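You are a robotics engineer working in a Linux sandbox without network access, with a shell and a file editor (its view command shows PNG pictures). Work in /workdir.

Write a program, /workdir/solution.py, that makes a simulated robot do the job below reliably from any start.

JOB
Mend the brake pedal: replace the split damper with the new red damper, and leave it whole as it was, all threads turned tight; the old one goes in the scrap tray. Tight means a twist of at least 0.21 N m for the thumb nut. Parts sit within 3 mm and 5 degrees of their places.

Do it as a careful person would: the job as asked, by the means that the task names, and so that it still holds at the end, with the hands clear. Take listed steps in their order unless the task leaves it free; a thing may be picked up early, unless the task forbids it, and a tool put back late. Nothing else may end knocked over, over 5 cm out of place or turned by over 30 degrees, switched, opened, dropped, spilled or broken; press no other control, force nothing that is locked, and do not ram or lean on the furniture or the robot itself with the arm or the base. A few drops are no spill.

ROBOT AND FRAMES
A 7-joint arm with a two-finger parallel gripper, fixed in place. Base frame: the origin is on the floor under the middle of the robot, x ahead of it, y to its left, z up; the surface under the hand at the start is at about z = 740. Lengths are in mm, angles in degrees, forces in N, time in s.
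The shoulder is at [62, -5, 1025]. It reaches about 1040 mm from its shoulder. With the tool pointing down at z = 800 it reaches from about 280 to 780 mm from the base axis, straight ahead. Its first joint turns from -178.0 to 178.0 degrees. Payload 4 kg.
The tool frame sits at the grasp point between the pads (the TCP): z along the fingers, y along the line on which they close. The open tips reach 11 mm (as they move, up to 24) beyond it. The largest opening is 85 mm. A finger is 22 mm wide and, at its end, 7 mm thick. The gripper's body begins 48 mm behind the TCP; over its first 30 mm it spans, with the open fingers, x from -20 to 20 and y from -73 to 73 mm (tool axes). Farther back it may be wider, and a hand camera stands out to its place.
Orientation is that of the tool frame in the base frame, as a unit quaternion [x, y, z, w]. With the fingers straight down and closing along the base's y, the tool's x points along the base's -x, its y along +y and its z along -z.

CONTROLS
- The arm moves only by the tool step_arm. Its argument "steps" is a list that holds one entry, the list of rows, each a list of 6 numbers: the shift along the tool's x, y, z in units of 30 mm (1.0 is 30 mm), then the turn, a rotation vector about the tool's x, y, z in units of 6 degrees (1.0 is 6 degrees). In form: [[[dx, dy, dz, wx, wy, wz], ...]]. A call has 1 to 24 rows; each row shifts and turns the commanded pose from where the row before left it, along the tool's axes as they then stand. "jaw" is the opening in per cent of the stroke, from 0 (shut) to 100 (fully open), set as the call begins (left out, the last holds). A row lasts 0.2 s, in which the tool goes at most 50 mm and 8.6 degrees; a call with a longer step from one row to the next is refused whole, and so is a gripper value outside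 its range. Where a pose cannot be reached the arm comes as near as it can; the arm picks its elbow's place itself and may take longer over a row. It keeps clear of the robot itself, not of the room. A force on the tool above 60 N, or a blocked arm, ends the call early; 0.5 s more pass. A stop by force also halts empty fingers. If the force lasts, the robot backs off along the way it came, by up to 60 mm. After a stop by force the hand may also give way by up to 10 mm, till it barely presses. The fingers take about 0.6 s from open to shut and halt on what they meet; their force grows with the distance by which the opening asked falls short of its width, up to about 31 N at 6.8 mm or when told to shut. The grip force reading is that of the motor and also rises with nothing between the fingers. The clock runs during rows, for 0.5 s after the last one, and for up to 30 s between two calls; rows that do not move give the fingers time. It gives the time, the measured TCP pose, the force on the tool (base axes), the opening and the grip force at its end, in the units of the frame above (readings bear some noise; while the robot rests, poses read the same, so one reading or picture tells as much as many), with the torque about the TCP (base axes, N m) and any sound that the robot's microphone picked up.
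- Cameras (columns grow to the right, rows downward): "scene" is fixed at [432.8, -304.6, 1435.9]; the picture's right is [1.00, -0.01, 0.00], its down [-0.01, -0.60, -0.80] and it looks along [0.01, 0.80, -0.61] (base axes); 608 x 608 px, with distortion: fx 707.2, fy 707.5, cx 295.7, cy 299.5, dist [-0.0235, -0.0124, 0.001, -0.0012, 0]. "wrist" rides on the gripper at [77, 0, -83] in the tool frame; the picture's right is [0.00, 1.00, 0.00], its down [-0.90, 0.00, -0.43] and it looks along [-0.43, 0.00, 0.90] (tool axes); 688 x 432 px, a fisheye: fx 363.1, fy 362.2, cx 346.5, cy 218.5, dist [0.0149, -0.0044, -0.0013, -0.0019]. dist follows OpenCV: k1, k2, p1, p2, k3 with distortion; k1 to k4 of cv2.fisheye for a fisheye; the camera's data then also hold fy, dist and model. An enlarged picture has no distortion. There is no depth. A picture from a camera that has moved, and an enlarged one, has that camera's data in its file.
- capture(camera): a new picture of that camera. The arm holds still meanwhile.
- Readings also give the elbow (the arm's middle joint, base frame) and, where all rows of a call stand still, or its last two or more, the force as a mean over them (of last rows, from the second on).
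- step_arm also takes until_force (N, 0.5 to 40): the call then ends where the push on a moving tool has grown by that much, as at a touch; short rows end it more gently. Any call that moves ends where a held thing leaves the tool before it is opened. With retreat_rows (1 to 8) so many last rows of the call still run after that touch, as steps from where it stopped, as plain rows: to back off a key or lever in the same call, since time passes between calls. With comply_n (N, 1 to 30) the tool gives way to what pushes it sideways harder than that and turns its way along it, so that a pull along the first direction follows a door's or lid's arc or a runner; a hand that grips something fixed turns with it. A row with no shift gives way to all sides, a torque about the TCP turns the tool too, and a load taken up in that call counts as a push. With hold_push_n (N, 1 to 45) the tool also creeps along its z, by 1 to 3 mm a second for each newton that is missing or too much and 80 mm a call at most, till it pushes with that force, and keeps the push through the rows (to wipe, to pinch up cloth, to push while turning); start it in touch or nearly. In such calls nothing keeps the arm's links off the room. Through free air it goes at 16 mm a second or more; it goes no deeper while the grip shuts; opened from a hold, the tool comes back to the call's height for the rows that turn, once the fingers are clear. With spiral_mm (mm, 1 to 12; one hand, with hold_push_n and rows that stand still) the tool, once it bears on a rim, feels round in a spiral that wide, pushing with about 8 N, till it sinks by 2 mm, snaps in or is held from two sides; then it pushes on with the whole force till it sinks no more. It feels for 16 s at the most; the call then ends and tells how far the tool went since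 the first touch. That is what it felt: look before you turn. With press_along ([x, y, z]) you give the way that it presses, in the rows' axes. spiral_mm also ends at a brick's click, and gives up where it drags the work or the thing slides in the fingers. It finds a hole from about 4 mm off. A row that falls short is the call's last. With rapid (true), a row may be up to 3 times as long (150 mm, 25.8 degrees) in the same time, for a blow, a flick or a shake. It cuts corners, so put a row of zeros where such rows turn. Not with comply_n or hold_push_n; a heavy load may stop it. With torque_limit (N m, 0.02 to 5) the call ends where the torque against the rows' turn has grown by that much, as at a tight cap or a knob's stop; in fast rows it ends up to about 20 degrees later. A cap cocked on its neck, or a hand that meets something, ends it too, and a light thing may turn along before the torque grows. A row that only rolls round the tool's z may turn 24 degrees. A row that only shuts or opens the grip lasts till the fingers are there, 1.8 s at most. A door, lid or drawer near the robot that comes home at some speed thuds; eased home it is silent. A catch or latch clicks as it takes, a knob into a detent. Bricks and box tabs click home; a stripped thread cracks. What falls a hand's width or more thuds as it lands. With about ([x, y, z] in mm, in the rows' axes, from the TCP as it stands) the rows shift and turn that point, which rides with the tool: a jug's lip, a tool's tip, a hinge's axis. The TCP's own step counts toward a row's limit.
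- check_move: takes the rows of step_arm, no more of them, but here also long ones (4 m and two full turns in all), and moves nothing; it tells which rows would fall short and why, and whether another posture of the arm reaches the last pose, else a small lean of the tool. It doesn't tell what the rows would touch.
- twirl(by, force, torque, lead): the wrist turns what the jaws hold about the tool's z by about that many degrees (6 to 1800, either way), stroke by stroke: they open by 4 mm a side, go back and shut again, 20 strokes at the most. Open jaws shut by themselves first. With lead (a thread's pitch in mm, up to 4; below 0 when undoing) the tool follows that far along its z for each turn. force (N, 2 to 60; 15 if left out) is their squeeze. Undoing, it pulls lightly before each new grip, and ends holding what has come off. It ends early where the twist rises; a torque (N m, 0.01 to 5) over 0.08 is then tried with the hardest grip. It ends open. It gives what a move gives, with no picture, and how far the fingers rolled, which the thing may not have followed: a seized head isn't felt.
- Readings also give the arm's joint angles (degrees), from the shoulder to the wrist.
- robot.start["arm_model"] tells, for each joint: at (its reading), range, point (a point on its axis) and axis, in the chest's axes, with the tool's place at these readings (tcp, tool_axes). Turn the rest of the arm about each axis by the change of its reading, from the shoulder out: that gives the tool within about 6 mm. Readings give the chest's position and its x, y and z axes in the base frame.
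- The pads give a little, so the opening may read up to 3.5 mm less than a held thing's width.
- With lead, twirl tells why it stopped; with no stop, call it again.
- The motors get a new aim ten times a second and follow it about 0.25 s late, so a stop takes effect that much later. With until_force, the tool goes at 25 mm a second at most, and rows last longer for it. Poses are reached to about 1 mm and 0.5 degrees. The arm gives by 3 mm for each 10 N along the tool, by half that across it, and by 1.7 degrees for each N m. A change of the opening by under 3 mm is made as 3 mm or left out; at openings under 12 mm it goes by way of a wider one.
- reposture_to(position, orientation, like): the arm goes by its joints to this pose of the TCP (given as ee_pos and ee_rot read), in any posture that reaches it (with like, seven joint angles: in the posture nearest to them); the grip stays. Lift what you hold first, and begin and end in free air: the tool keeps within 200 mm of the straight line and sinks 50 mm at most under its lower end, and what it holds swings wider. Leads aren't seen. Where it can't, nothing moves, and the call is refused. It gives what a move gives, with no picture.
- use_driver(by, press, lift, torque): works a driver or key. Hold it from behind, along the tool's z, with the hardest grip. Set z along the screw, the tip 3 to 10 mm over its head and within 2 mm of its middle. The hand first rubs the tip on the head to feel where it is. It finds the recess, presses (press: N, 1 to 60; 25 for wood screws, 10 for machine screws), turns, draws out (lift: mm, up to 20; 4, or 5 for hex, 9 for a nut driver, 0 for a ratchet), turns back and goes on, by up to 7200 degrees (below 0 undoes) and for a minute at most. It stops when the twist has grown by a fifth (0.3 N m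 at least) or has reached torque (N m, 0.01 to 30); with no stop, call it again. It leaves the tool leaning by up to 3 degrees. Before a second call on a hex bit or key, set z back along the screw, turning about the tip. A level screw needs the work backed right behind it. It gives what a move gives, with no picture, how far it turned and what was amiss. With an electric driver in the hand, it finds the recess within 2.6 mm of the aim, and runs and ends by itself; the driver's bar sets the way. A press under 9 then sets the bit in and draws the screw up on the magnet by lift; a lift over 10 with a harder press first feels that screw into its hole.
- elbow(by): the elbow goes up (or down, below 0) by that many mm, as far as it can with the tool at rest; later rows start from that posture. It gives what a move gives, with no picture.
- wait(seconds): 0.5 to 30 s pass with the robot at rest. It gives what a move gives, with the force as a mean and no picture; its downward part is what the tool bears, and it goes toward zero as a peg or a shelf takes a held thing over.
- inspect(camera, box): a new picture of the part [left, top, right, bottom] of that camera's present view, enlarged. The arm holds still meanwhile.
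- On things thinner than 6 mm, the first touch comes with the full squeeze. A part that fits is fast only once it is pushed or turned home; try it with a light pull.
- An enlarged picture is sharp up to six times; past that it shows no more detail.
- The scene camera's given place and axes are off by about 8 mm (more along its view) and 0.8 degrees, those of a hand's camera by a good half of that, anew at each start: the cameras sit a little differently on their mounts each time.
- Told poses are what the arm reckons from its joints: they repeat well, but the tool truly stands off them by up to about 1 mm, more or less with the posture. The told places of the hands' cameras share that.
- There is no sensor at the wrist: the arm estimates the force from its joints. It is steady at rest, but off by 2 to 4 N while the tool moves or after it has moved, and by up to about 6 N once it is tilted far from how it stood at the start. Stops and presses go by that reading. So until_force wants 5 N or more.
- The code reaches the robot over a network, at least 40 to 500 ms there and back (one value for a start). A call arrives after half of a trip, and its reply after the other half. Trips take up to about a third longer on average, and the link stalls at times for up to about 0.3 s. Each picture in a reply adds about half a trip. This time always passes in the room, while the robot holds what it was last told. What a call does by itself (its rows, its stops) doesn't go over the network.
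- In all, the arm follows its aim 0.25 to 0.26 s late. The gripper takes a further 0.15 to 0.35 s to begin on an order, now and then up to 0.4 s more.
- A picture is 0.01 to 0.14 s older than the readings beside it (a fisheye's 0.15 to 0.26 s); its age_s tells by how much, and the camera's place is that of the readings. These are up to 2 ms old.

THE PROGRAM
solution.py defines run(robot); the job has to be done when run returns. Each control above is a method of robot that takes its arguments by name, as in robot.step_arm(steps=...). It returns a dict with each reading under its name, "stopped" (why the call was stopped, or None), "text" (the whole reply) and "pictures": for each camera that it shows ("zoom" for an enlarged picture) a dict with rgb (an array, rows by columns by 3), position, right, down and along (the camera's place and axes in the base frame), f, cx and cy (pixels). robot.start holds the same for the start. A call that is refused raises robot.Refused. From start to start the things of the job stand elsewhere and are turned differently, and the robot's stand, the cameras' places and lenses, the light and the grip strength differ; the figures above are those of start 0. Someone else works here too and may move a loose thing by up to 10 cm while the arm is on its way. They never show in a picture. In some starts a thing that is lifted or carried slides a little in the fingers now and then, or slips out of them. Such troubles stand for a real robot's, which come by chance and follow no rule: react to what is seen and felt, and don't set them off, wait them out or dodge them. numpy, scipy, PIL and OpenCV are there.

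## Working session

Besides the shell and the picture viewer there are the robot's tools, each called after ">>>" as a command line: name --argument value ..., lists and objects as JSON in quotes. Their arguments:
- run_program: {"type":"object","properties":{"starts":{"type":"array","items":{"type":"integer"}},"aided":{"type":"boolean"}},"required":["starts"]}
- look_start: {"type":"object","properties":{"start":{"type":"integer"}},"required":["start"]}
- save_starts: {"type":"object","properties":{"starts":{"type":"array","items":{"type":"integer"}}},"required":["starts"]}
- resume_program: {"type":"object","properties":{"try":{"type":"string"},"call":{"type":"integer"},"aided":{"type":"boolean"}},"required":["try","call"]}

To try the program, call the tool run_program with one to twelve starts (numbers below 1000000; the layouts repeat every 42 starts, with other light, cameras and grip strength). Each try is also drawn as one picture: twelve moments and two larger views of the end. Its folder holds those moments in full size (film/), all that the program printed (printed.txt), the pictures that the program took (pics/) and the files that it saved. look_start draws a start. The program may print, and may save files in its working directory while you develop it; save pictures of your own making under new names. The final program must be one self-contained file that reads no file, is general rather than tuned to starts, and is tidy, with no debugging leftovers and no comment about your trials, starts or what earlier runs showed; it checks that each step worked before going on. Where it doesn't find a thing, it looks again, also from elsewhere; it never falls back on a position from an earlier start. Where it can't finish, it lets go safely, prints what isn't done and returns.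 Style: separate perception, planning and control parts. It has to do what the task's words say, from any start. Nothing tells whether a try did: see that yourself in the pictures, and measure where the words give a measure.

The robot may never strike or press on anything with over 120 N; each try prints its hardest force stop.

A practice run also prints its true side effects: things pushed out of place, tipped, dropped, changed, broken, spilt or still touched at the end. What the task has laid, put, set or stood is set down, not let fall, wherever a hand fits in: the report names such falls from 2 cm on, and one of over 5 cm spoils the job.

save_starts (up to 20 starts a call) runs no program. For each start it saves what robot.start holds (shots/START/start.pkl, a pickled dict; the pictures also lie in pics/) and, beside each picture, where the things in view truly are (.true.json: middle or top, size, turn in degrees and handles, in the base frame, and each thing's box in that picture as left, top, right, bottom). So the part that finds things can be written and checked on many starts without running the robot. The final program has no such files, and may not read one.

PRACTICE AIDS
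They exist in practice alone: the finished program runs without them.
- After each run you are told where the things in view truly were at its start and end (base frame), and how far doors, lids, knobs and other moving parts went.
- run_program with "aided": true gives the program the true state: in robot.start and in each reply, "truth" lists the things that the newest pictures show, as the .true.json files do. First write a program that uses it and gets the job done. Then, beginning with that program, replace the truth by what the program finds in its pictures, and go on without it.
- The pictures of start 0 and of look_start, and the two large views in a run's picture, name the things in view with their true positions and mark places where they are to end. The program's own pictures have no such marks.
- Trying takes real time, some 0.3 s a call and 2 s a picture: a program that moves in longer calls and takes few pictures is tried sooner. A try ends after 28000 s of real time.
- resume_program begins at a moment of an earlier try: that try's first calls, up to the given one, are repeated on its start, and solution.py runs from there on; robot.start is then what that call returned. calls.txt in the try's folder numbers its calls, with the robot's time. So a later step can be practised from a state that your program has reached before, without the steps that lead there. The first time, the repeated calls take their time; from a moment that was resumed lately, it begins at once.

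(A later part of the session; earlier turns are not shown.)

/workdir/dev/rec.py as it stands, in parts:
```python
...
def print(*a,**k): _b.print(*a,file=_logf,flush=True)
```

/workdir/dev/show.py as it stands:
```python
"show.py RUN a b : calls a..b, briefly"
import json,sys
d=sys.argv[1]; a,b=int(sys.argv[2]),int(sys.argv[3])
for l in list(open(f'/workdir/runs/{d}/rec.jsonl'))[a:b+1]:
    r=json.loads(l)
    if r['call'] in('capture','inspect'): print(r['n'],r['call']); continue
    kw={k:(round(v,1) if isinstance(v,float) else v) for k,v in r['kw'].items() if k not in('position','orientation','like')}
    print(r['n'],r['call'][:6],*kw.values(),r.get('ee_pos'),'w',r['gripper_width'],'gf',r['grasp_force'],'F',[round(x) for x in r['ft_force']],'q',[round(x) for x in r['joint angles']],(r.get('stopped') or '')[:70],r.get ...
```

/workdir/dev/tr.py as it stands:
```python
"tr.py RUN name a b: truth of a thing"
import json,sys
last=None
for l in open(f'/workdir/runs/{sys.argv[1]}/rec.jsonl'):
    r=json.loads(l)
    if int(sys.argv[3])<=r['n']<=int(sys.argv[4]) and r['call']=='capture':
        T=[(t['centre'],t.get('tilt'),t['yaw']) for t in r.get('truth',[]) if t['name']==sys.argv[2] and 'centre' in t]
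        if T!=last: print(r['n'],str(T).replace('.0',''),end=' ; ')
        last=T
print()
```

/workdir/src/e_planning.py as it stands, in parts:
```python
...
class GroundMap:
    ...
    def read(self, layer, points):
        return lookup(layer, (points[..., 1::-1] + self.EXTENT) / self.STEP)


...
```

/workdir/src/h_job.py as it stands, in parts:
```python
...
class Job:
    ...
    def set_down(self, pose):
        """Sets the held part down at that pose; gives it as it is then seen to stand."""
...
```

>>> run_program --starts '[10,25,16,24,2,4,17,29]' --aided true

```text
start 10: the program ran to its end; ended at 1015 s after 370 calls; force stops 0; side effects: none; picture: runs/028_start10/film.png
truly, at the start (base frame, mm): brake pedal middle [379.0, 579.0, 820.0], turned -26.0 degrees; red damper middle [442.0, 230.0, 750.0], turned -46.0 degrees; spacer middle [476.0, 532.0, 810.0], turned -26.0 degrees; yellow damper middle [476.0, 532.0, 825.0], turned -26.0 degrees; spacer middle [476.0, 532.0, 839.0], turned -26.0 degrees; coil spring middle [476.0, 532.0, 860.0], turned -26.0 degrees; brass collar middle [476.0, 532.0, 882.0], turned -26.0 degrees; thumb nut middle [476.0, 532.0, 895.0], turned -26.0 degrees; split damper middle [476.0, 532.0, 796.0], turned -26.0 degrees; scrap tray top [321.0, 281.0, 744.0], turned 12.0 degrees; scrap tray middle [321.0, 281.0, 752.0], turned 12.0 degrees
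truly, at the end (base frame, mm): brake pedal middle [379.0, 579.0, 820.0], turned -26.0 degrees; red damper middle [476.0, 531.0, 796.0], turned -31.0 degrees; spacer middle [476.0, 532.0, 810.0], turned -30.0 degrees; yellow damper middle [477.0, 532.0, 825.0], turned -31.0 degrees; spacer middle [477.0, 532.0, 839.0], turned 44.0 degrees; coil spring middle [477.0, 532.0, 860.0], turned -29.0 degrees; brass collar middle [477.0, 531.0, 882.0], turned -30.0 degrees; thumb nut middle [476.0, 531.0, 895.0], turned -43.0 degrees; split damper middle [322.0, 283.0, 754.0], turned -18.0 degrees; scrap tray top [321.0, 282.0, 744.0], turned 13.0 degrees; scrap tray middle [321.0, 282.0, 752.0], turned 13.0 degrees
Trying again: the upper spacer slipped out of the fingers.
The brake pedal is mended.

start 25: the program ran to its end; ended at 531 s after 160 calls; force stops 0; side effects: bp yellow is still touched; picture: runs/028_start25/film.png
truly, at the start (base frame, mm): brake pedal middle [258.0, 468.0, 820.0], turned -26.0 degrees; red damper middle [350.0, 307.0, 753.0], turned 57.0 degrees; spacer middle [355.0, 421.0, 810.0], turned -26.0 degrees; yellow damper middle [355.0, 421.0, 825.0], turned -26.0 degrees; spacer middle [355.0, 421.0, 839.0], turned -26.0 degrees; coil spring middle [355.0, 421.0, 860.0], turned -26.0 degrees; brass collar middle [355.0, 421.0, 882.0], turned -26.0 degrees; thumb nut middle [355.0, 421.0, 895.0], turned -26.0 degrees; split damper middle [355.0, 421.0, 796.0], turned -26.0 degrees; scrap tray top [566.0, 368.0, 744.0], turned -45.0 degrees; scrap tray middle [566.0, 368.0, 752.0], turned -45.0 degrees
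truly, at the end (base frame, mm): brake pedal middle [258.0, 468.0, 820.0], turned -26.0 degrees; red damper middle [350.0, 307.0, 753.0], turned 57.0 degrees; spacer middle [355.0, 421.0, 810.0], turned -26.0 degrees; yellow damper middle [100.0, 24.0, 150.0], turned -149.0 degrees; spacer middle [456.0, 501.0, 744.0], turned -29.0 degrees; coil spring middle [357.0, 559.0, 756.0], turned -21.0 degrees; brass collar middle [471.0, 265.0, 746.0], turned -69.0 degrees; thumb nut middle [435.0, 321.0, 747.0], turned -43.0 degrees; split damper middle [355.0, 421.0, 796.0], turned -26.0 degrees; scrap tray top [566.0, 368.0, 744.0], turned -45.0 degrees
Trying again: the brass collar slipped out of the fingers.
Trying again: the yellow damper slipped out of the fingers.
Stopping: the yellow damper was not found.
Not done: the split damper is not in the scrap tray; the red damper is not on the rod; the yellow damper is not on the rod; the upper spacer is not on the rod; the coil spring is not on the rod; the brass collar is not on the rod; the thumb nut is not on the rod; the thumb nut has not been tightened.

start 16: the program ran to its end; ended at 564 s after 195 calls; force stops 0; side effects: bp split on the floor; picture: runs/028_start16/film.png
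truly, at the start (base frame, mm): brake pedal middle [125.0, 544.0, 820.0], turned -3.0 degrees; red damper middle [405.0, 426.0, 750.0], turned -28.0 degrees; spacer middle [233.0, 539.0, 810.0], turned -3.0 degrees; yellow damper middle [233.0, 539.0, 825.0], turned -3.0 degrees; spacer middle [233.0, 539.0, 839.0], turned -3.0 degrees; coil spring middle [233.0, 539.0, 860.0], turned -3.0 degrees; brass collar middle [233.0, 539.0, 882.0], turned -3.0 degrees; thumb nut middle [233.0, 539.0, 895.0], turned -3.0 degrees; split damper middle [233.0, 539.0, 796.0], turned -3.0 degrees; scrap tray top [495.0, 297.0, 744.0], turned -45.0 degrees
truly, at the end (base frame, mm): brake pedal middle [126.0, 544.0, 820.0], turned -3.0 degrees; red damper middle [405.0, 426.0, 750.0], turned -28.0 degrees; spacer middle [273.0, 379.0, 744.0], turned -7.0 degrees; yellow damper middle [193.0, 379.0, 750.0], turned 9.0 degrees; spacer middle [314.0, 439.0, 744.0], turned -16.0 degrees; coil spring middle [154.0, 439.0, 756.0], turned 11.0 degrees; brass collar middle [353.0, 499.0, 746.0], turned -16.0 degrees; thumb nut middle [235.0, 438.0, 747.0], turned -13.0 degrees; split damper middle [125.0, -1109.0, 10.0], turned 13.0 degrees; scrap tray top [495.0, 297.0, 744.0], turned -45.0 degrees; scrap tray middle [495.0, 297.0, 752.0], turned -45.0 degrees
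Trying again: the split damper slipped out of the fingers.
Stopping: the split damper was not found.
Not done: the split damper is not in the scrap tray; the red damper is not on the rod; the lower spacer is not on the rod; the yellow damper is not on the rod; the upper spacer is not on the rod; the coil spring is not on the rod; the brass collar is not on the rod; the thumb nut is not on the rod; the thumb nut has not been tightened.

start 24: the program ran to its end; ended at 1136 s after 380 calls; force stops 0; side effects: none; picture: runs/028_start24/film.png
truly, at the start (base frame, mm): brake pedal middle [137.0, 606.0, 820.0], turned 16.0 degrees; red damper middle [387.0, 310.0, 750.0], turned -33.0 degrees; spacer middle [240.0, 636.0, 810.0], turned 16.0 degrees; yellow damper middle [240.0, 636.0, 825.0], turned 16.0 degrees; spacer middle [240.0, 636.0, 839.0], turned 16.0 degrees; coil spring middle [240.0, 636.0, 860.0], turned 16.0 degrees; brass collar middle [240.0, 636.0, 882.0], turned 16.0 degrees; thumb nut middle [240.0, 636.0, 895.0], turned 16.0 degrees; split damper middle [240.0, 636.0, 796.0], turned 16.0 degrees; scrap tray top [297.0, 328.0, 744.0], turned -160.0 degrees
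truly, at the end (base frame, mm): brake pedal middle [137.0, 606.0, 820.0], turned 16.0 degrees; red damper middle [240.0, 637.0, 796.0], turned -64.0 degrees; spacer middle [240.0, 637.0, 810.0], turned 24.0 degrees; yellow damper middle [240.0, 637.0, 825.0], turned 18.0 degrees; spacer middle [241.0, 637.0, 839.0], turned 17.0 degrees; coil spring middle [241.0, 637.0, 860.0], turned 18.0 degrees; brass collar middle [241.0, 637.0, 882.0], turned 18.0 degrees; thumb nut middle [241.0, 636.0, 895.0], turned 14.0 degrees; split damper middle [292.0, 332.0, 754.0], turned 10.0 degrees; scrap tray top [294.0, 332.0, 744.0], turned -160.0 degrees; scrap tray middle [294.0, 332.0, 752.0], turned -160.0 degrees
Trying again: the fingers did not close on the lower spacer.
The brake pedal is mended.

start 2: the program ran to its end; ended at 1168 s after 423 calls; force stops 0; side effects: none; picture: runs/028_start2/film.png
truly, at the start (base frame, mm): brake pedal middle [492.0, 203.0, 820.0], turned -122.0 degrees; red damper middle [306.0, -13.0, 750.0], turned -100.0 degrees; spacer middle [435.0, 111.0, 810.0], turned -122.0 degrees; yellow damper middle [435.0, 111.0, 825.0], turned -122.0 degrees; spacer middle [435.0, 111.0, 839.0], turned -122.0 degrees; coil spring middle [435.0, 111.0, 860.0], turned -122.0 degrees; brass collar middle [435.0, 111.0, 882.0], turned -122.0 degrees; thumb nut middle [435.0, 111.0, 895.0], turned -122.0 degrees; split damper middle [435.0, 111.0, 796.0], turned -122.0 degrees; scrap tray top [460.0, -116.0, 744.0], turned -132.0 degrees; leaflet middle [796.0, 93.0, 873.0], turned -81.0 degrees
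truly, at the end (base frame, mm): brake pedal middle [491.0, 202.0, 820.0], turned -122.0 degrees; red damper middle [435.0, 110.0, 796.0], turned -94.0 degrees; spacer middle [435.0, 110.0, 810.0], turned -124.0 degrees; yellow damper middle [435.0, 110.0, 825.0], turned 21.0 degrees; spacer middle [435.0, 110.0, 839.0], turned -123.0 degrees; coil spring middle [435.0, 110.0, 860.0], turned -123.0 degrees; brass collar middle [435.0, 110.0, 882.0], turned -123.0 degrees; thumb nut middle [435.0, 110.0, 895.0], turned -144.0 degrees; split damper middle [461.0, -115.0, 754.0], turned 75.0 degrees; scrap tray top [460.0, -116.0, 744.0], turned -132.0 degrees; leaflet middle [796.0, 93.0, 873.0], turned -81.0 degrees; scrap tray middle [460.0, -116.0, 752.0], turned -132.0 degrees
Trying again: the yellow damper slipped out of the fingers.
Trying again: the split damper slipped out of the fingers.
Trying again: the split damper slipped out of the fingers.
The brake pedal is mended.

start 4: the program ran to its end; ended at 431 s after 120 calls; force stops 0; side effects: bp spring on the floor; picture: runs/028_start4/film.png
truly, at the start (base frame, mm): brake pedal middle [318.0, 430.0, 820.0], turned -61.0 degrees; red damper middle [396.0, 239.0, 750.0], turned -23.0 degrees; spacer middle [371.0, 336.0, 810.0], turned -61.0 degrees; yellow damper middle [371.0, 336.0, 825.0], turned -61.0 degrees; spacer middle [371.0, 336.0, 839.0], turned -61.0 degrees; coil spring middle [371.0, 336.0, 860.0], turned -61.0 degrees; brass collar middle [371.0, 336.0, 882.0], turned -61.0 degrees; thumb nut middle [371.0, 336.0, 895.0], turned -61.0 degrees; split damper middle [371.0, 336.0, 796.0], turned -61.0 degrees; scrap tray top [566.0, 226.0, 744.0], turned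 -45.0 degrees; scrap tray middle [566.0, 226.0, 752.0], turned -45.0 degrees
truly, at the end (base frame, mm): 
Trying again: the coil spring slipped out of the fingers.
Stopping: the coil spring was not found.
Not done: the split damper is not in the scrap tray; the red damper is not on the rod; the coil spring is not on the rod; the brass collar is not on the rod; the thumb nut is not on the rod; the thumb nut has not been tightened.

start 17: the program ran to its end; ended at 1094 s after 397 calls; force stops 0; side effects: none; picture: runs/028_start17/film.png
truly, at the start (base frame, mm): brake pedal middle [429.0, 310.0, 820.0], turned -114.0 degrees; red damper middle [323.0, -4.0, 750.0], turned -98.0 degrees; spacer middle [386.0, 211.0, 810.0], turned -114.0 degrees; yellow damper middle [386.0, 211.0, 825.0], turned -114.0 degrees; spacer middle [386.0, 211.0, 839.0], turned -114.0 degrees; coil spring middle [386.0, 211.0, 860.0], turned -114.0 degrees; brass collar middle [386.0, 211.0, 882.0], turned -114.0 degrees; thumb nut middle [386.0, 211.0, 895.0], turned -114.0 degrees; split damper middle [386.0, 211.0, 796.0], turned -114.0 degrees; scrap tray top [455.0, -60.0, 744.0], turned 52.0 degrees; scrap tray middle [455.0, -60.0, 752.0], turned 52.0 degrees
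truly, at the end (base frame, mm): brake pedal middle [429.0, 310.0, 820.0], turned -114.0 degrees; red damper middle [386.0, 211.0, 796.0], turned -84.0 degrees; spacer middle [386.0, 211.0, 810.0], turned -108.0 degrees; yellow damper middle [386.0, 211.0, 825.0], turned -110.0 degrees; spacer middle [385.0, 211.0, 839.0], turned -109.0 degrees; coil spring middle [386.0, 211.0, 860.0], turned 180.0 degrees; brass collar middle [386.0, 211.0, 882.0], turned -110.0 degrees; thumb nut middle [386.0, 211.0, 895.0], turned -127.0 degrees; split damper middle [456.0, -58.0, 754.0], turned -165.0 degrees; scrap tray top [455.0, -60.0, 744.0], turned 52.0 degrees; scrap tray middle [455.0, -60.0, 752.0], turned 52.0 degrees; leaflet middle [809.0, 94.0, 873.0], turned -89.0 degrees
Trying again: the coil spring slipped out of the fingers.
The brake pedal is mended.

start 29: the program ran to its end; ended at 1101 s after 428 calls; force stops 0; side effects: none; picture: runs/028_start29/film.png
truly, at the start (base frame, mm): brake pedal middle [336.0, 552.0, 820.0], turned -77.0 degrees; red damper middle [472.0, 241.0, 750.0], turned -39.0 degrees; spacer middle [361.0, 447.0, 810.0], turned -77.0 degrees; yellow damper middle [361.0, 447.0, 825.0], turned -77.0 degrees; spacer middle [361.0, 447.0, 839.0], turned -77.0 degrees; coil spring middle [361.0, 447.0, 860.0], turned -77.0 degrees; brass collar middle [361.0, 447.0, 882.0], turned -77.0 degrees; thumb nut middle [361.0, 447.0, 895.0], turned -77.0 degrees; split damper middle [361.0, 447.0, 796.0], turned -77.0 degrees; scrap tray top [528.0, 283.0, 744.0], turned 140.0 degrees; scrap tray middle [528.0, 283.0, 752.0], turned 140.0 degrees
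truly, at the end (base frame, mm): brake pedal middle [337.0, 551.0, 820.0], turned -76.0 degrees; red damper middle [362.0, 446.0, 796.0], turned 26.0 degrees; spacer middle [363.0, 446.0, 810.0], turned -66.0 degrees; yellow damper middle [363.0, 447.0, 825.0], turned -172.0 degrees; spacer middle [362.0, 447.0, 839.0], turned -75.0 degrees; coil spring middle [362.0, 447.0, 860.0], turned -76.0 degrees; brass collar middle [362.0, 447.0, 882.0], turned -76.0 degrees; thumb nut middle [362.0, 446.0, 895.0], turned -82.0 degrees; split damper middle [529.0, 290.0, 754.0], turned -103.0 degrees; scrap tray top [529.0, 283.0, 744.0], turned 140.0 degrees; scrap tray middle [529.0, 283.0, 752.0], turned 140.0 degrees
Trying again: the upper spacer slipped out of the fingers.
Trying again: the yellow damper slipped out of the fingers.
Trying again: the split damper slipped out of the fingers.
Trying again: the split damper slipped out of the fingers.
Trying again: the lower spacer slipped out of the fingers.
The brake pedal is mended.
```

```bash
cd /workdir; cat > dev/slips.py <<'E'
import json,glob,re,sys,numpy as np
for d in sorted(glob.glob('/workdir/runs/0*_start*')):
    if not any(k in d for k in sys.argv[1:]): continue
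    try: L=open(d+'/log.txt').read().splitlines(); R=[json.loads(l) for l in open(d+'/rec.jsonl')]
    except Exception: continue
    n=0
    for i,l in enumerate(L):
        m=re.match(r'\d+',l)
        if m: n=int(m.group())
        m=re.match('Trying again: the (.*) slipped',l)
        if not m: continue
        inj='INJECTED' in L[i-1]; name=m[1]; tn='spacer' if 'spacer' in name else name
        k=next((r['n'] for r in R[max(n-1,0):] if r['call']=='step_arm' and ('left the tool' in (r.get('stopped') or '') or (inj and r['kw'].get('jaw')))),None)
        if k is None or k>n+12: print(d[-11:],name,'?',n); continue
        r=R[k]; prev=[x for x in R[:k] if 'ee_pos' in x][-1]
        found=next((x for x in L[i:] if 'find '+name in x and float(re.search(r'([\d.]+)\) *$',x)[1])>.33),'lost')
        f=re.search(r'-> \('+name+r'(\[.*?\])( LYING)?',found)
        p=np.array(r['ee_pos']); dist='%4d'%np.hypot(*(np.array(eval(f[1]))-p)[:2]) if f else 'LOST'
        print(d[-11:].ljust(11),'INJ' if inj else '   ',name.ljust(13),r['label'].split()[0].ljust(9),'from',np.round(prev['ee_pos']).astype(int),'at',np.round(p).astype(int),(r.get('stopped') or '')[11:17],'of',r['kw']['steps'],'went',dist,'LYING' if f and f[2] else '')
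E
python dev/slips.py 016_ 018_ 019_start2 019_start13 024_ 027_ 028_
```

```text
019_start25     upper spacer  set_down  from [359 293 950] at [359 293 819] row 6: of 8 went  426 LYING
024_start11     split damper  set_down  from [611 308 950] at [610 307 792] row 8: of 8 went   11 
024_start11     upper spacer  locate    from [299 396 766] at [299 396 922] row 7: of 9 went   10 
024_start11     coil spring   sight_rod from [456 233 951] at [468 337 950] row 6: of 6 went   45 LYING
024_start11     coil spring   locate    from [474 233 768] at [474 232 950] row 9: of 9 went   61 LYING
024_start15     lower spacer  locate    from [ 495 -219  767] at [ 496 -218  942] row 8: of 9 went   76 
024_start37     red damper    sight_rod from [521 145 951] at [595 331 951] row 10 of 10 went   10 
024_start38     red damper    locate    from [610 -17 768] at [610 -17 768] row 1: of 1 went   86 LYING
027_start30     split damper  sight_rod from [174 624 815] at [175 624 908] row 20 of 24 went  188 
028_start10 INJ upper spacer  set_down  from [320 404 917] at [320 403 818]  of 3 went   45 
028_start16     split damper  set_down  from [ 510  145 1049] at [ 509  171 1032] row 8: of 24 went   58 LYING
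028_start17 INJ coil spring   set_down  from [528 207 950] at [525 242 950]  of 3 went  158 LYING
/028_start2 INJ yellow damper set_down  from [422 218 950] at [401 292 950]  of 3 went   26 
/028_start2 INJ split damper  locate_tray from [447  38 968] at [446 -62 995]  of 3 went   84 
/028_start2     split damper  set_down  from [ 380 -249 1050] at [ 380 -248 1049] row 1: of 9 went    6 
028_start25 INJ brass collar  set_down  from [503 210 950] at [497 273 950]  of 3 went   25 
028_start25 INJ yellow damper set_down  from [325 288 950] at [282 334 951]  of 3 went LOST 
028_start29     upper spacer  sight_rod from [366 439 861] at [365 439 880] row 5: of 18 went  150 
028_start29 INJ yellow damper set_down  from [505 358 950] at [485 418 950]  of 3 went  204 
028_start29 INJ split damper  locate_tray from [379 425 955] at [430 368 976]  of 3 went   45 
028_start29     split damper  set_down  from [526 275 792] at [526 276 769] row 17 of 17 went   13 
028_start29 INJ lower spacer  locate    from [486 420 775] at [486 420 859]  of 3 went   10 
/028_start4 INJ coil spring   set_down  from [381 134 950] at [342 200 950]  of 3 went LOST 
```

```bash
cd /workdir && cat > dev/slips2.py <<'E'
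import json,glob,re,sys,numpy as np
for d in sorted(glob.glob('/workdir/runs/0*_start*')):
    if not any(k in d for k in sys.argv[1:]): continue
    try: R=[json.loads(l) for l in open(d+'/rec.jsonl')]
    except Exception: continue
    R=[r for r in R if 'ee_pos' in r]; t0=None; out=[]; holds=[]
    for p,r in zip(R,R[1:]):
        st=r.get('stopped') or ''
        if r['call']=='step_arm' and r['kw'].get('steps')==1 and 'jaw' in r['kw']:
            if t0 is not None and r['t']-t0>3: holds.append(r['t']-t0)
            t0=r['t']+.8 if r['gripper_width']<p['gripper_width']-2 else None; z0=r['ee_pos'][2]; dist=0
            continue
        if t0 is not None: dist+=np.linalg.norm(np.array(r['ee_pos'])-p['ee_pos'])
        if 'left the tool' in st: out.append('#%d t+%.1f d%d w%.1f->%.1f'%(len(holds),r['t']-t0-.5 if t0 else -1,dist,p['gripper_width'],r['gripper_width']))
    if out: print(d[-11:],len(holds),'holds mean %.0fs'%np.mean(holds),'; '.join(out))
E
python dev/slips2.py 016_ 018_ 019_start2 019_start13 024_ 027_ 028_; grep -n "slipped" -B3 -A14 runs/028_start16/log.txt | grep -v "travel\|130.00" | cut -c1-150
```

```text
019_start25 11 holds mean 24s #10 t+37.9 d977 w30.5->0.0
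024_start11 18 holds mean 15s #5 t+14.1 d757 w27.2->25.2; #9 t+1.6 d155 w31.6->0.0; #11 t+3.5 d286 w27.6->0.0; #13 t+1.8 d182 w28.0->16.8
024_start15 15 holds mean 19s #8 t+1.8 d175 w31.6->0.0
024_start37 14 holds mean 18s #6 t+-0.6 d0 w27.2->27.2; #6 t+4.4 d382 w26.8->24.0
024_start38 7 holds mean 18s #7 t+-0.4 d0 w24.8->26.8; #7 t+1.4 d170 w26.8->33.6
027_start30 14 holds mean 20s #5 t+4.4 d93 w26.8->25.6
028_start16 6 holds mean 17s #5 t+16.7 d651 w27.5->25.1
/028_start2 17 holds mean 18s #8 t+17.3 d400 w25.5->25.5
028_start29 19 holds mean 15s #2 t+1.3 d19 w31.7->7.9; #9 t+14.9 d842 w26.8->26.4
204-162   find_tray  -> (Pl[493.4, 299.0] 135.1, 1.00) 
205-162 > set_down P[485.8, 305.1, 771.8] sw-70 t40 t=510
206-   DETOUR (P[510.3, 144.2, 1050.0] sw80 t0, P[485.8, 305.1, 950.0] sw-70 t0, P[485.8, 305.1, 950.0] sw-70 t40)
207:Trying again: the split damper slipped out of the fingers.
208-166> scrap_old_damper  t=518
209-166 > locate split damper t=518
212-168   find split damper, [509.4, 171.3, 750.0], 12.00 -> (None, 0.00) 
215-170   find split damper, [629.72, 123.15, 1129.15], 450.00 -> (split damper[420.9, 282.1, 753.8] LYING 36, 0.04) 
217-172   find split damper, [512.76, 252.3, 1129.05], 450.00 -> (split damper[502.4, 229.0, 757.8] LYING 133, 0.34) 
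220-174   find split damper, [502.4, 228.99, 757.75], 12.00 -> (None, 0.00) 
```

```bash
cd /workdir && cat > dev/creep.py <<'E'
import json,glob,re,sys,numpy as np
for d in sorted(glob.glob('/workdir/runs/0*_start*')):
    if not any(k in d for k in sys.argv[2:]): continue
    try: R=[json.loads(l) for l in open(d+'/rec.jsonl')]
    except Exception: continue
    name=sys.argv[1]; on=False; out=[]; last=None
    for r in R:
        if re.match('(take_off|pick_up) '+name,r['label']): on=True
        if not on: continue
        if 'ee_pos' in r:
            last=r
            if 'left the tool' in (r.get('stopped') or ''): out.append('SLIP')
            if r['gripper_width']<30: out.append('%.0f'%r['grasp_force']); seen=True
            elif out and out[-1]!='|': out.append('|'); on=False
        elif r['call']=='capture' and last['gripper_width']<30:
            for t in r.get('truth',[]):
                if t['name']==name: out.append('[w%.1f dz%.0f t%s]'%(last['gripper_width'],t['centre'][2]-last['ee_pos'][2],t.get('tilt')))
    print(d[-11:],' '.join(out))
E
python dev/creep.py "split damper" 018_ 019_start20 024_ 027_ 028_ | cut -c1-200; python dev/creep.py "red damper" 024_start37 024_start38 024_start3 027_ | cut -c1-200
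```

```text
Traceback (most recent call last):
  File "/workdir/dev/creep.py", line 8, in <module>
    if re.match('(take_off|pick_up) '+name,r['label']): on=True
       ~~~~~~~~^^^^^^^^^^^^^^^^^^^^^^^^^^^^^^^^^^^^^^^
TypeError: expected string or bytes-like object, got 'NoneType'
Traceback (most recent call last):
  File "/workdir/dev/creep.py", line 8, in <module>
    if re.match('(take_off|pick_up) '+name,r['label']): on=True
       ~~~~~~~~^^^^^^^^^^^^^^^^^^^^^^^^^^^^^^^^^^^^^^^
TypeError: expected string or bytes-like object, got 'NoneType'
```

```bash
cd /workdir && sed -i "s/name,r\['label'\])/name,r['label'] or '')/" dev/creep.py; python dev/creep.py "split damper" 018_ 019_start20 024_ 027_ 028_ | cut -c1-200; python dev/creep.py "red damper" 024_start37 024_start38 024_start3 027_ | cut -c1-200
```

```text
/018_start0 
019_start20 
024_start11 
024_start13 
024_start15 
/024_start3 
024_start30 
024_start31 
024_start37 
024_start38 
027_start30 
027_start38 
028_start10 
028_start16 
028_start17 
/028_start2 
028_start24 
028_start25 
028_start29 
/028_start4 
/024_start3 
024_start30 
024_start31 
024_start37 
024_start38 
027_start30 
027_start38 
```

```bash
cd /workdir && cat > dev/creep.py <<'E'
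import json,glob,re,sys,numpy as np
for d in sorted(glob.glob('/workdir/runs/0*_start*')):
    if not any(d.endswith(k) or k.endswith('_') and k in d for k in sys.argv[2:]): continue
    try: R=[json.loads(l) for l in open(d+'/rec.jsonl')]; L=open(d+'/log.txt').read().splitlines()
    except Exception: continue
    name=sys.argv[1]; part=None; out=[]
    for l in L:
        m=re.search(r'> (take_off|pick_up) (.*) t=',l)
        if m: part=m[2]
        if part==name and re.search('grip  -> True',l):
            n=int(re.match(r'\d+',l).group())-1; last=R[n]
            for r in R[n:]:
                if 'ee_pos' in r:
                    last=r
                    if 'left the tool' in (r.get('stopped') or ''): out.append('SLIP')
                    if r['gripper_width']>30: out.append('|'); break
                    out.append('%.0f'%r['grasp_force'])
                elif r['call']=='capture':
                    for t in r.get('truth',[]):
                        if t['name']==name: out.append('[w%.1f dz%.0f t%s]'%(last['gripper_width'],t['centre'][2]-last['ee_pos'][2],t.get('tilt')))
    if out: print(d[-11:],' '.join(out))
E
python dev/creep.py "split damper" 018_ 019_start20 024_ 027_ 028_ | cut -c1-200; python dev/creep.py "red damper" 024_start37 024_start38 024_start3 027_ | cut -c1-200
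```

```text
/018_start0 9 10 9 9 [w28.1 dz-19 t0] 9 8 9 |
019_start20 5 5 5 5 [w27.1 dz-18 t1] 5 5 6 5 |
024_start11 8 8 8 7 [w27.2 dz-19 t0] 7 SLIP 0 |
024_start13 4 4 4 4 [w26.4 dz-19 t0] 4 4 4 4 4 4 |
024_start15 3 2 3 2 [w26.8 dz-19 t0] 3 2 2 |
/024_start3 6 6 6 7 [w27.5 dz-20 t0] 6 6 6 7 6 6 |
024_start31 6 7 6 7 [w27.6 dz-18 t0] 6 6 6 |
024_start37 8 7 8 7 [w26.8 dz-18 t0] 8 7 7 |
024_start38 11 11 12 12 [w28.0 dz-18 t0] 11 11 11 |
027_start30 4 SLIP 0 | 5 5 5 6 [w27.6 dz-19 t1] 5 5 5 |
027_start38 12 12 11 12 [w28.0 dz-18 t0] 12 12 11 |
028_start10 5 6 6 6 6 6 6 |
028_start16 6 6 6 6 [w27.5 dz-18 t0] 6 SLIP 0 |
028_start17 5 4 5 5 [w27.2 dz-20 t0] 6 4 4 |
/028_start2 4 4 4 4 | 5 5 4 4 4 0 [w25.5 dz-200 t0] SLIP 0 | 4 4 4 [w26.9 dz-18 t0] 3 4 3 |
028_start24 8 8 8 9 [w27.7 dz-19 t0] 8 8 8 |
028_start29 8 8 8 8 | 4 4 4 [w26.8 dz-14 t22] 4 4 SLIP 2 |
/024_start3 6 5 5 6 5 5 [w27.2 dz-17 t0] 5 5 6 [w27.5 dz-18 t1] 7 7 7 |
024_start37 SLIP 4 7 SLIP 0 | 8 8 8 [w26.8 dz-18 t0] 7 8 8 [w26.8 dz-18 t0] 10 10 11 |
024_start38 5 5 5 [w26.8 dz-18 t0] 4 5 5 5 4 5 [w26.8 dz-18 t0] 5 5 5 | SLIP 10 SLIP |
027_start30 6 6 5 [w27.2 dz-19 t0] 5 5 6 [w27.6 dz-18 t0] 7 7 |
027_start38 5 5 5 [w26.8 dz-19 t0] 5 5 6 [w27.2 dz-18 t3] 8 7 |
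```

```bash
cd /workdir
for s in 24 29 10 2; do echo == $s; grep "twirl" runs/028_start$s/log.txt | sed 's/| pos//; s/ q \[.*//' | cut -c1-160 | tail -5; python dev/tr.py 028_start$s "thumb nut" 0 999 | tail -c 330; done; grep -B8 "did not close" runs/028_start24/log.txt | cut -c1-150
```

```text
== 24
51   twirl -1080.00, 0.60 -> (720.00, it has come off its thread and is still held)  [241.8, 636.4, 927.2] w 30.2 gf 44.0 F [-3, -1, 0]
368  twirl 1080.00, 0.35 -> (950.00, )  [241.2, 637.1, 916.3] w 45.7 gf 0.0 F [0, -1, 1]
369  twirl 1080.00, 0.35 -> (720.00, )  [241.2, 636.2, 914.7] w 45.7 gf 0.1 F [-2, -2, 0]
370  twirl 1080.00, 0.35 -> (491.00, the twist at the wrist rose to the torque asked for)  [241.1, 636.5, 913.5] w 45.7 gf 0.0 F [0, -1, 0]
371  twirl 1080.00, 0.35 -> (1.00, the twist at the wrist rose to the torque asked for)  [241.3, 636.4, 913.6] w 47.5 gf 0.1 F [0, 0, 0]
4 [([240, 636, 895], 0, 16)] ; 57 [([302, 446, 935], 40, 27)] ; 65 [([240, 517, 747], 0, 22)] ; 347 [([269, 607, 931], 1, 26)] ; 357 [([241, 636, 902], 0, 26)] ; 376 [([241, 636, 895], 0, 14)] ; 
== 29
45   twirl -1080.00, 0.60 -> (720.00, it has come off its thread and is still held)  [362.0, 445.8, 925.3] w 30.4 gf 40.1 F [0, 1, -1]
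416  twirl 1080.00, 0.35 -> (980.00, )  [362.3, 446.0, 916.6] w 45.5 gf 0.0 F [0, 1, 1]
417  twirl 1080.00, 0.35 -> (710.00, )  [362.3, 446.7, 915.6] w 45.5 gf 0.0 F [1, 0, -1]
418  twirl 1080.00, 0.35 -> (497.00, the twist at the wrist rose to the torque asked for)  [362.2, 446.3, 914.5] w 45.5 gf 0.0 F [0, 0, 0]
419  twirl 1080.00, 0.35 -> (1.00, the twist at the wrist rose to the torque asked for)  [362.2, 446.5, 914.5] w 45.5 gf 0.1 F [0, 0, -1]
4 [([361, 447, 895], 0, -77)] ; 51 [([321, 349, 935], 40, -53)] ; 59 [([264, 424, 747], 0, -53)] ; 395 [([380, 411, 932], 0, -64)] ; 405 [([362, 446, 902], 0, -64)] ; 424 [([362, 446, 895], 0, -82)] ; 
== 10
55   twirl -1080.00, 0.60 -> (720.00, it has come off its thread and is still held)  [477.1, 531.0, 926.6] w 30.4 gf 42.4 F [-1, 2, -1]
358  twirl 1080.00, 0.35 -> (950.00, )  [475.9, 530.7, 915.8] w 45.5 gf 0.1 F [0, 2, 0]
359  twirl 1080.00, 0.35 -> (720.00, )  [476.1, 532.2, 913.6] w 45.5 gf 0.0 F [0, 1, 1]
360  twirl 1080.00, 0.35 -> (491.00, the twist at the wrist rose to the torque asked for)  [475.8, 531.8, 911.6] w 45.5 gf 0.0 F [0, 1, 0]
361  twirl 1080.00, 0.35 -> (1.00, the twist at the wrist rose to the torque asked for)  [475.9, 531.7, 911.6] w 47.5 gf 0.0 F [0, 1, 0]
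4 [([476, 532, 895], 0, -26)] ; 59 [([468, 343, 936], 39, -27)] ; 67 [([435, 431, 747], 0, -34)] ; 122 [] ; 266 [([435, 431, 747], 0, -34)] ; 337 [([493, 495, 931], 0, -31)] ; 347 [([476, 532, 902], 0, -30)] ; 366 [([476, 531, 895], 0, -43)] ; 
== 2
409  twirl 1080.00, 0.35 -> (1020.00, )  [434.9, 109.9, 915.2] w 45.5 gf 0.0 F [0, -1, 0]
410  twirl 1080.00, 0.35 -> (720.00, )  [435.3, 110.3, 912.7] w 45.5 gf 0.0 F [-2, 0, 0]
411  twirl 1080.00, 0.35 -> (424.00, the twist at the wrist rose to the torque asked for)  [434.9, 110.4, 912.2] w 45.5 gf 0.0 F [1, 0, 1]
412  twirl 1080.00, 0.35 -> (22.00, the twist at the wrist rose to the torque asked for)  [435.0, 110.4, 912.3] w 47.6 gf 0.0 F [-1, -1, 2]
413  twirl 1080.00, 0.35 -> (1.00, the twist at the wrist rose to the torque asked for)  [435.1, 110.0, 912.5] w 45.5 gf 0.1 F [0, -1, 0]
4 [([435, 111, 895], 0, -122)] ; 51 [([506, -19, 935], 39, -151)] ; 59 [([534, 71, 747], 0, -144)] ; 388 [([437, 71, 931], 0, -124)] ; 398 [([435, 110, 902], 0, -124)] ; 419 [([435, 110, 895], 0, -144)] ; 
205    find lower spacer, [378.9, 496.64, 744.5], 12.00 -> (lower spacer[379.1, 496.8, 744.5], 0.81) 
205    find lower spacer, [378.9, 496.64, 744.5], 130.00 -> (lower spacer[379.1, 496.8, 744.5], 0.81) 
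205   plan_grip  -> Grip(P[382.8, 489.8, 766.1] sw65 t40 o54) 
207   travel P[382.8, 489.8, 836.1] sw65 t40, 53.50 -> None | pos [382.6, 489.9, 835.8] w 53.3 gf 0.0 F [0, -1, 2] q [30, 49, -12, 90, -46, 44, 115]
208   plan_grip  -> Grip(P[383.0, 489.5, 766.1] sw65 t40 o54) 
209   travel P[383.0, 489.5, 811.1] sw65 t40, 53.50 -> None | pos [383.0, 488.8, 811.4] w 53.3 gf 0.1 F [0, -2, 2] q [29, 51, -13, 91, -47, 42, 118]
210   feel_to 766.07, 7.00, 5.00 -> False | pos [383.6, 489.3, 765.8] w 53.3 gf 0.0 F [1, -2, 1] q [28, 57, -14, 91, -49, 38, 123]
214   grip  -> False | pos [383.5, 489.3, 765.9] w 38.2 gf 0.0 F [1, -2, 1] q [28, 57, -14, 91, -49, 38, 123]
Trying again: the fingers did not close on the lower spacer.
```

```bash
cd /workdir && python dev/show.py 028_start24 209 226 | cut -c1-140; python dev/tr.py 028_start24 spacer 200 230
```

```text
209 step_a 10 7.0 [383.6, 489.3, 765.8] w 53.3 gf 0.0 F [1, -2, 1] q [28, 57, -14, 91, -49, 38, 123]  
210 step_a 1 0.0 [383.5, 489.3, 765.9] w 0.0 gf 34.0 F [1, -2, 1] q [28, 57, -14, 91, -49, 38, 123]  
211 step_a 1 [383.5, 489.3, 765.9] w 0.0 gf 34.1 F [1, -2, 1] q [28, 57, -14, 91, -49, 38, 123]  
212 step_a 1 44.9 [383.5, 489.3, 765.9] w 38.2 gf 0.1 F [1, -2, 1] q [28, 57, -14, 91, -49, 38, 123]  
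213 step_a 1 [383.5, 489.3, 765.9] w 38.2 gf 0.0 F [1, -2, 1] q [28, 57, -14, 91, -49, 38, 123]  
214 step_a 9 [383.3, 489.7, 950.4] w 38.2 gf 0.0 F [1, -1, 2] q [31, 38, -9, 85, -42, 57, 103]  
215 step_a 3 99.6 [391.0, 473.8, 950.3] w 85.3 gf 0.0 F [1, -1, 0] q [29, 38, -9, 86, -41, 58, 104]  
216 capture
217 step_a 4 62.6 [418.2, 436.4, 950.3] w 53.3 gf 0.1 F [1, 0, 1] q [25, 36, -9, 90, -43, 56, 106]  
218 step_a 7 62.6 [417.6, 437.6, 836.0] w 53.3 gf 0.1 F [2, -1, 2] q [23, 47, -12, 95, -48, 44, 119]  
219 capture
220 step_a 3 62.6 [418.0, 436.7, 810.6] w 53.3 gf 0.1 F [2, -1, 2] q [22, 50, -13, 95, -49, 41, 122]  
221 step_a 10 7.0 [417.4, 436.0, 766.1] w 53.3 gf 0.0 F [1, -2, 2] q [22, 55, -13, 95, -53, 38, 128]  
222 step_a 1 0.0 [417.0, 436.2, 766.6] w 31.0 gf 43.3 F [1, -2, 2] q [22, 55, -13, 95, -53, 38, 128]  
223 step_a 1 [417.0, 436.2, 766.6] w 31.0 gf 43.3 F [1, -2, 2] q [22, 55, -13, 95, -53, 38, 128]  
224 step_a 9 [417.3, 436.8, 950.6] w 31.0 gf 44.1 F [2, -2, 0] q [25, 36, -8, 90, -44, 56, 106]  
225 step_a 10 [274.4, 601.8, 949.7] w 30.2 gf 43.1 F [-1, -1, 0] q [47, 46, -11, 70, -36, 62, 97]  
226 capture
201 [([380, 497, 744], 0, 0), ([280, 457, 744], 0, 6)] ; 216 [([415, 445, 744], 0, -1), ([280, 457, 744], 0, 6)] ; 226 [([268, 608, 927], 0, 24), ([280, 457, 744], 0, 6)] ; 
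```

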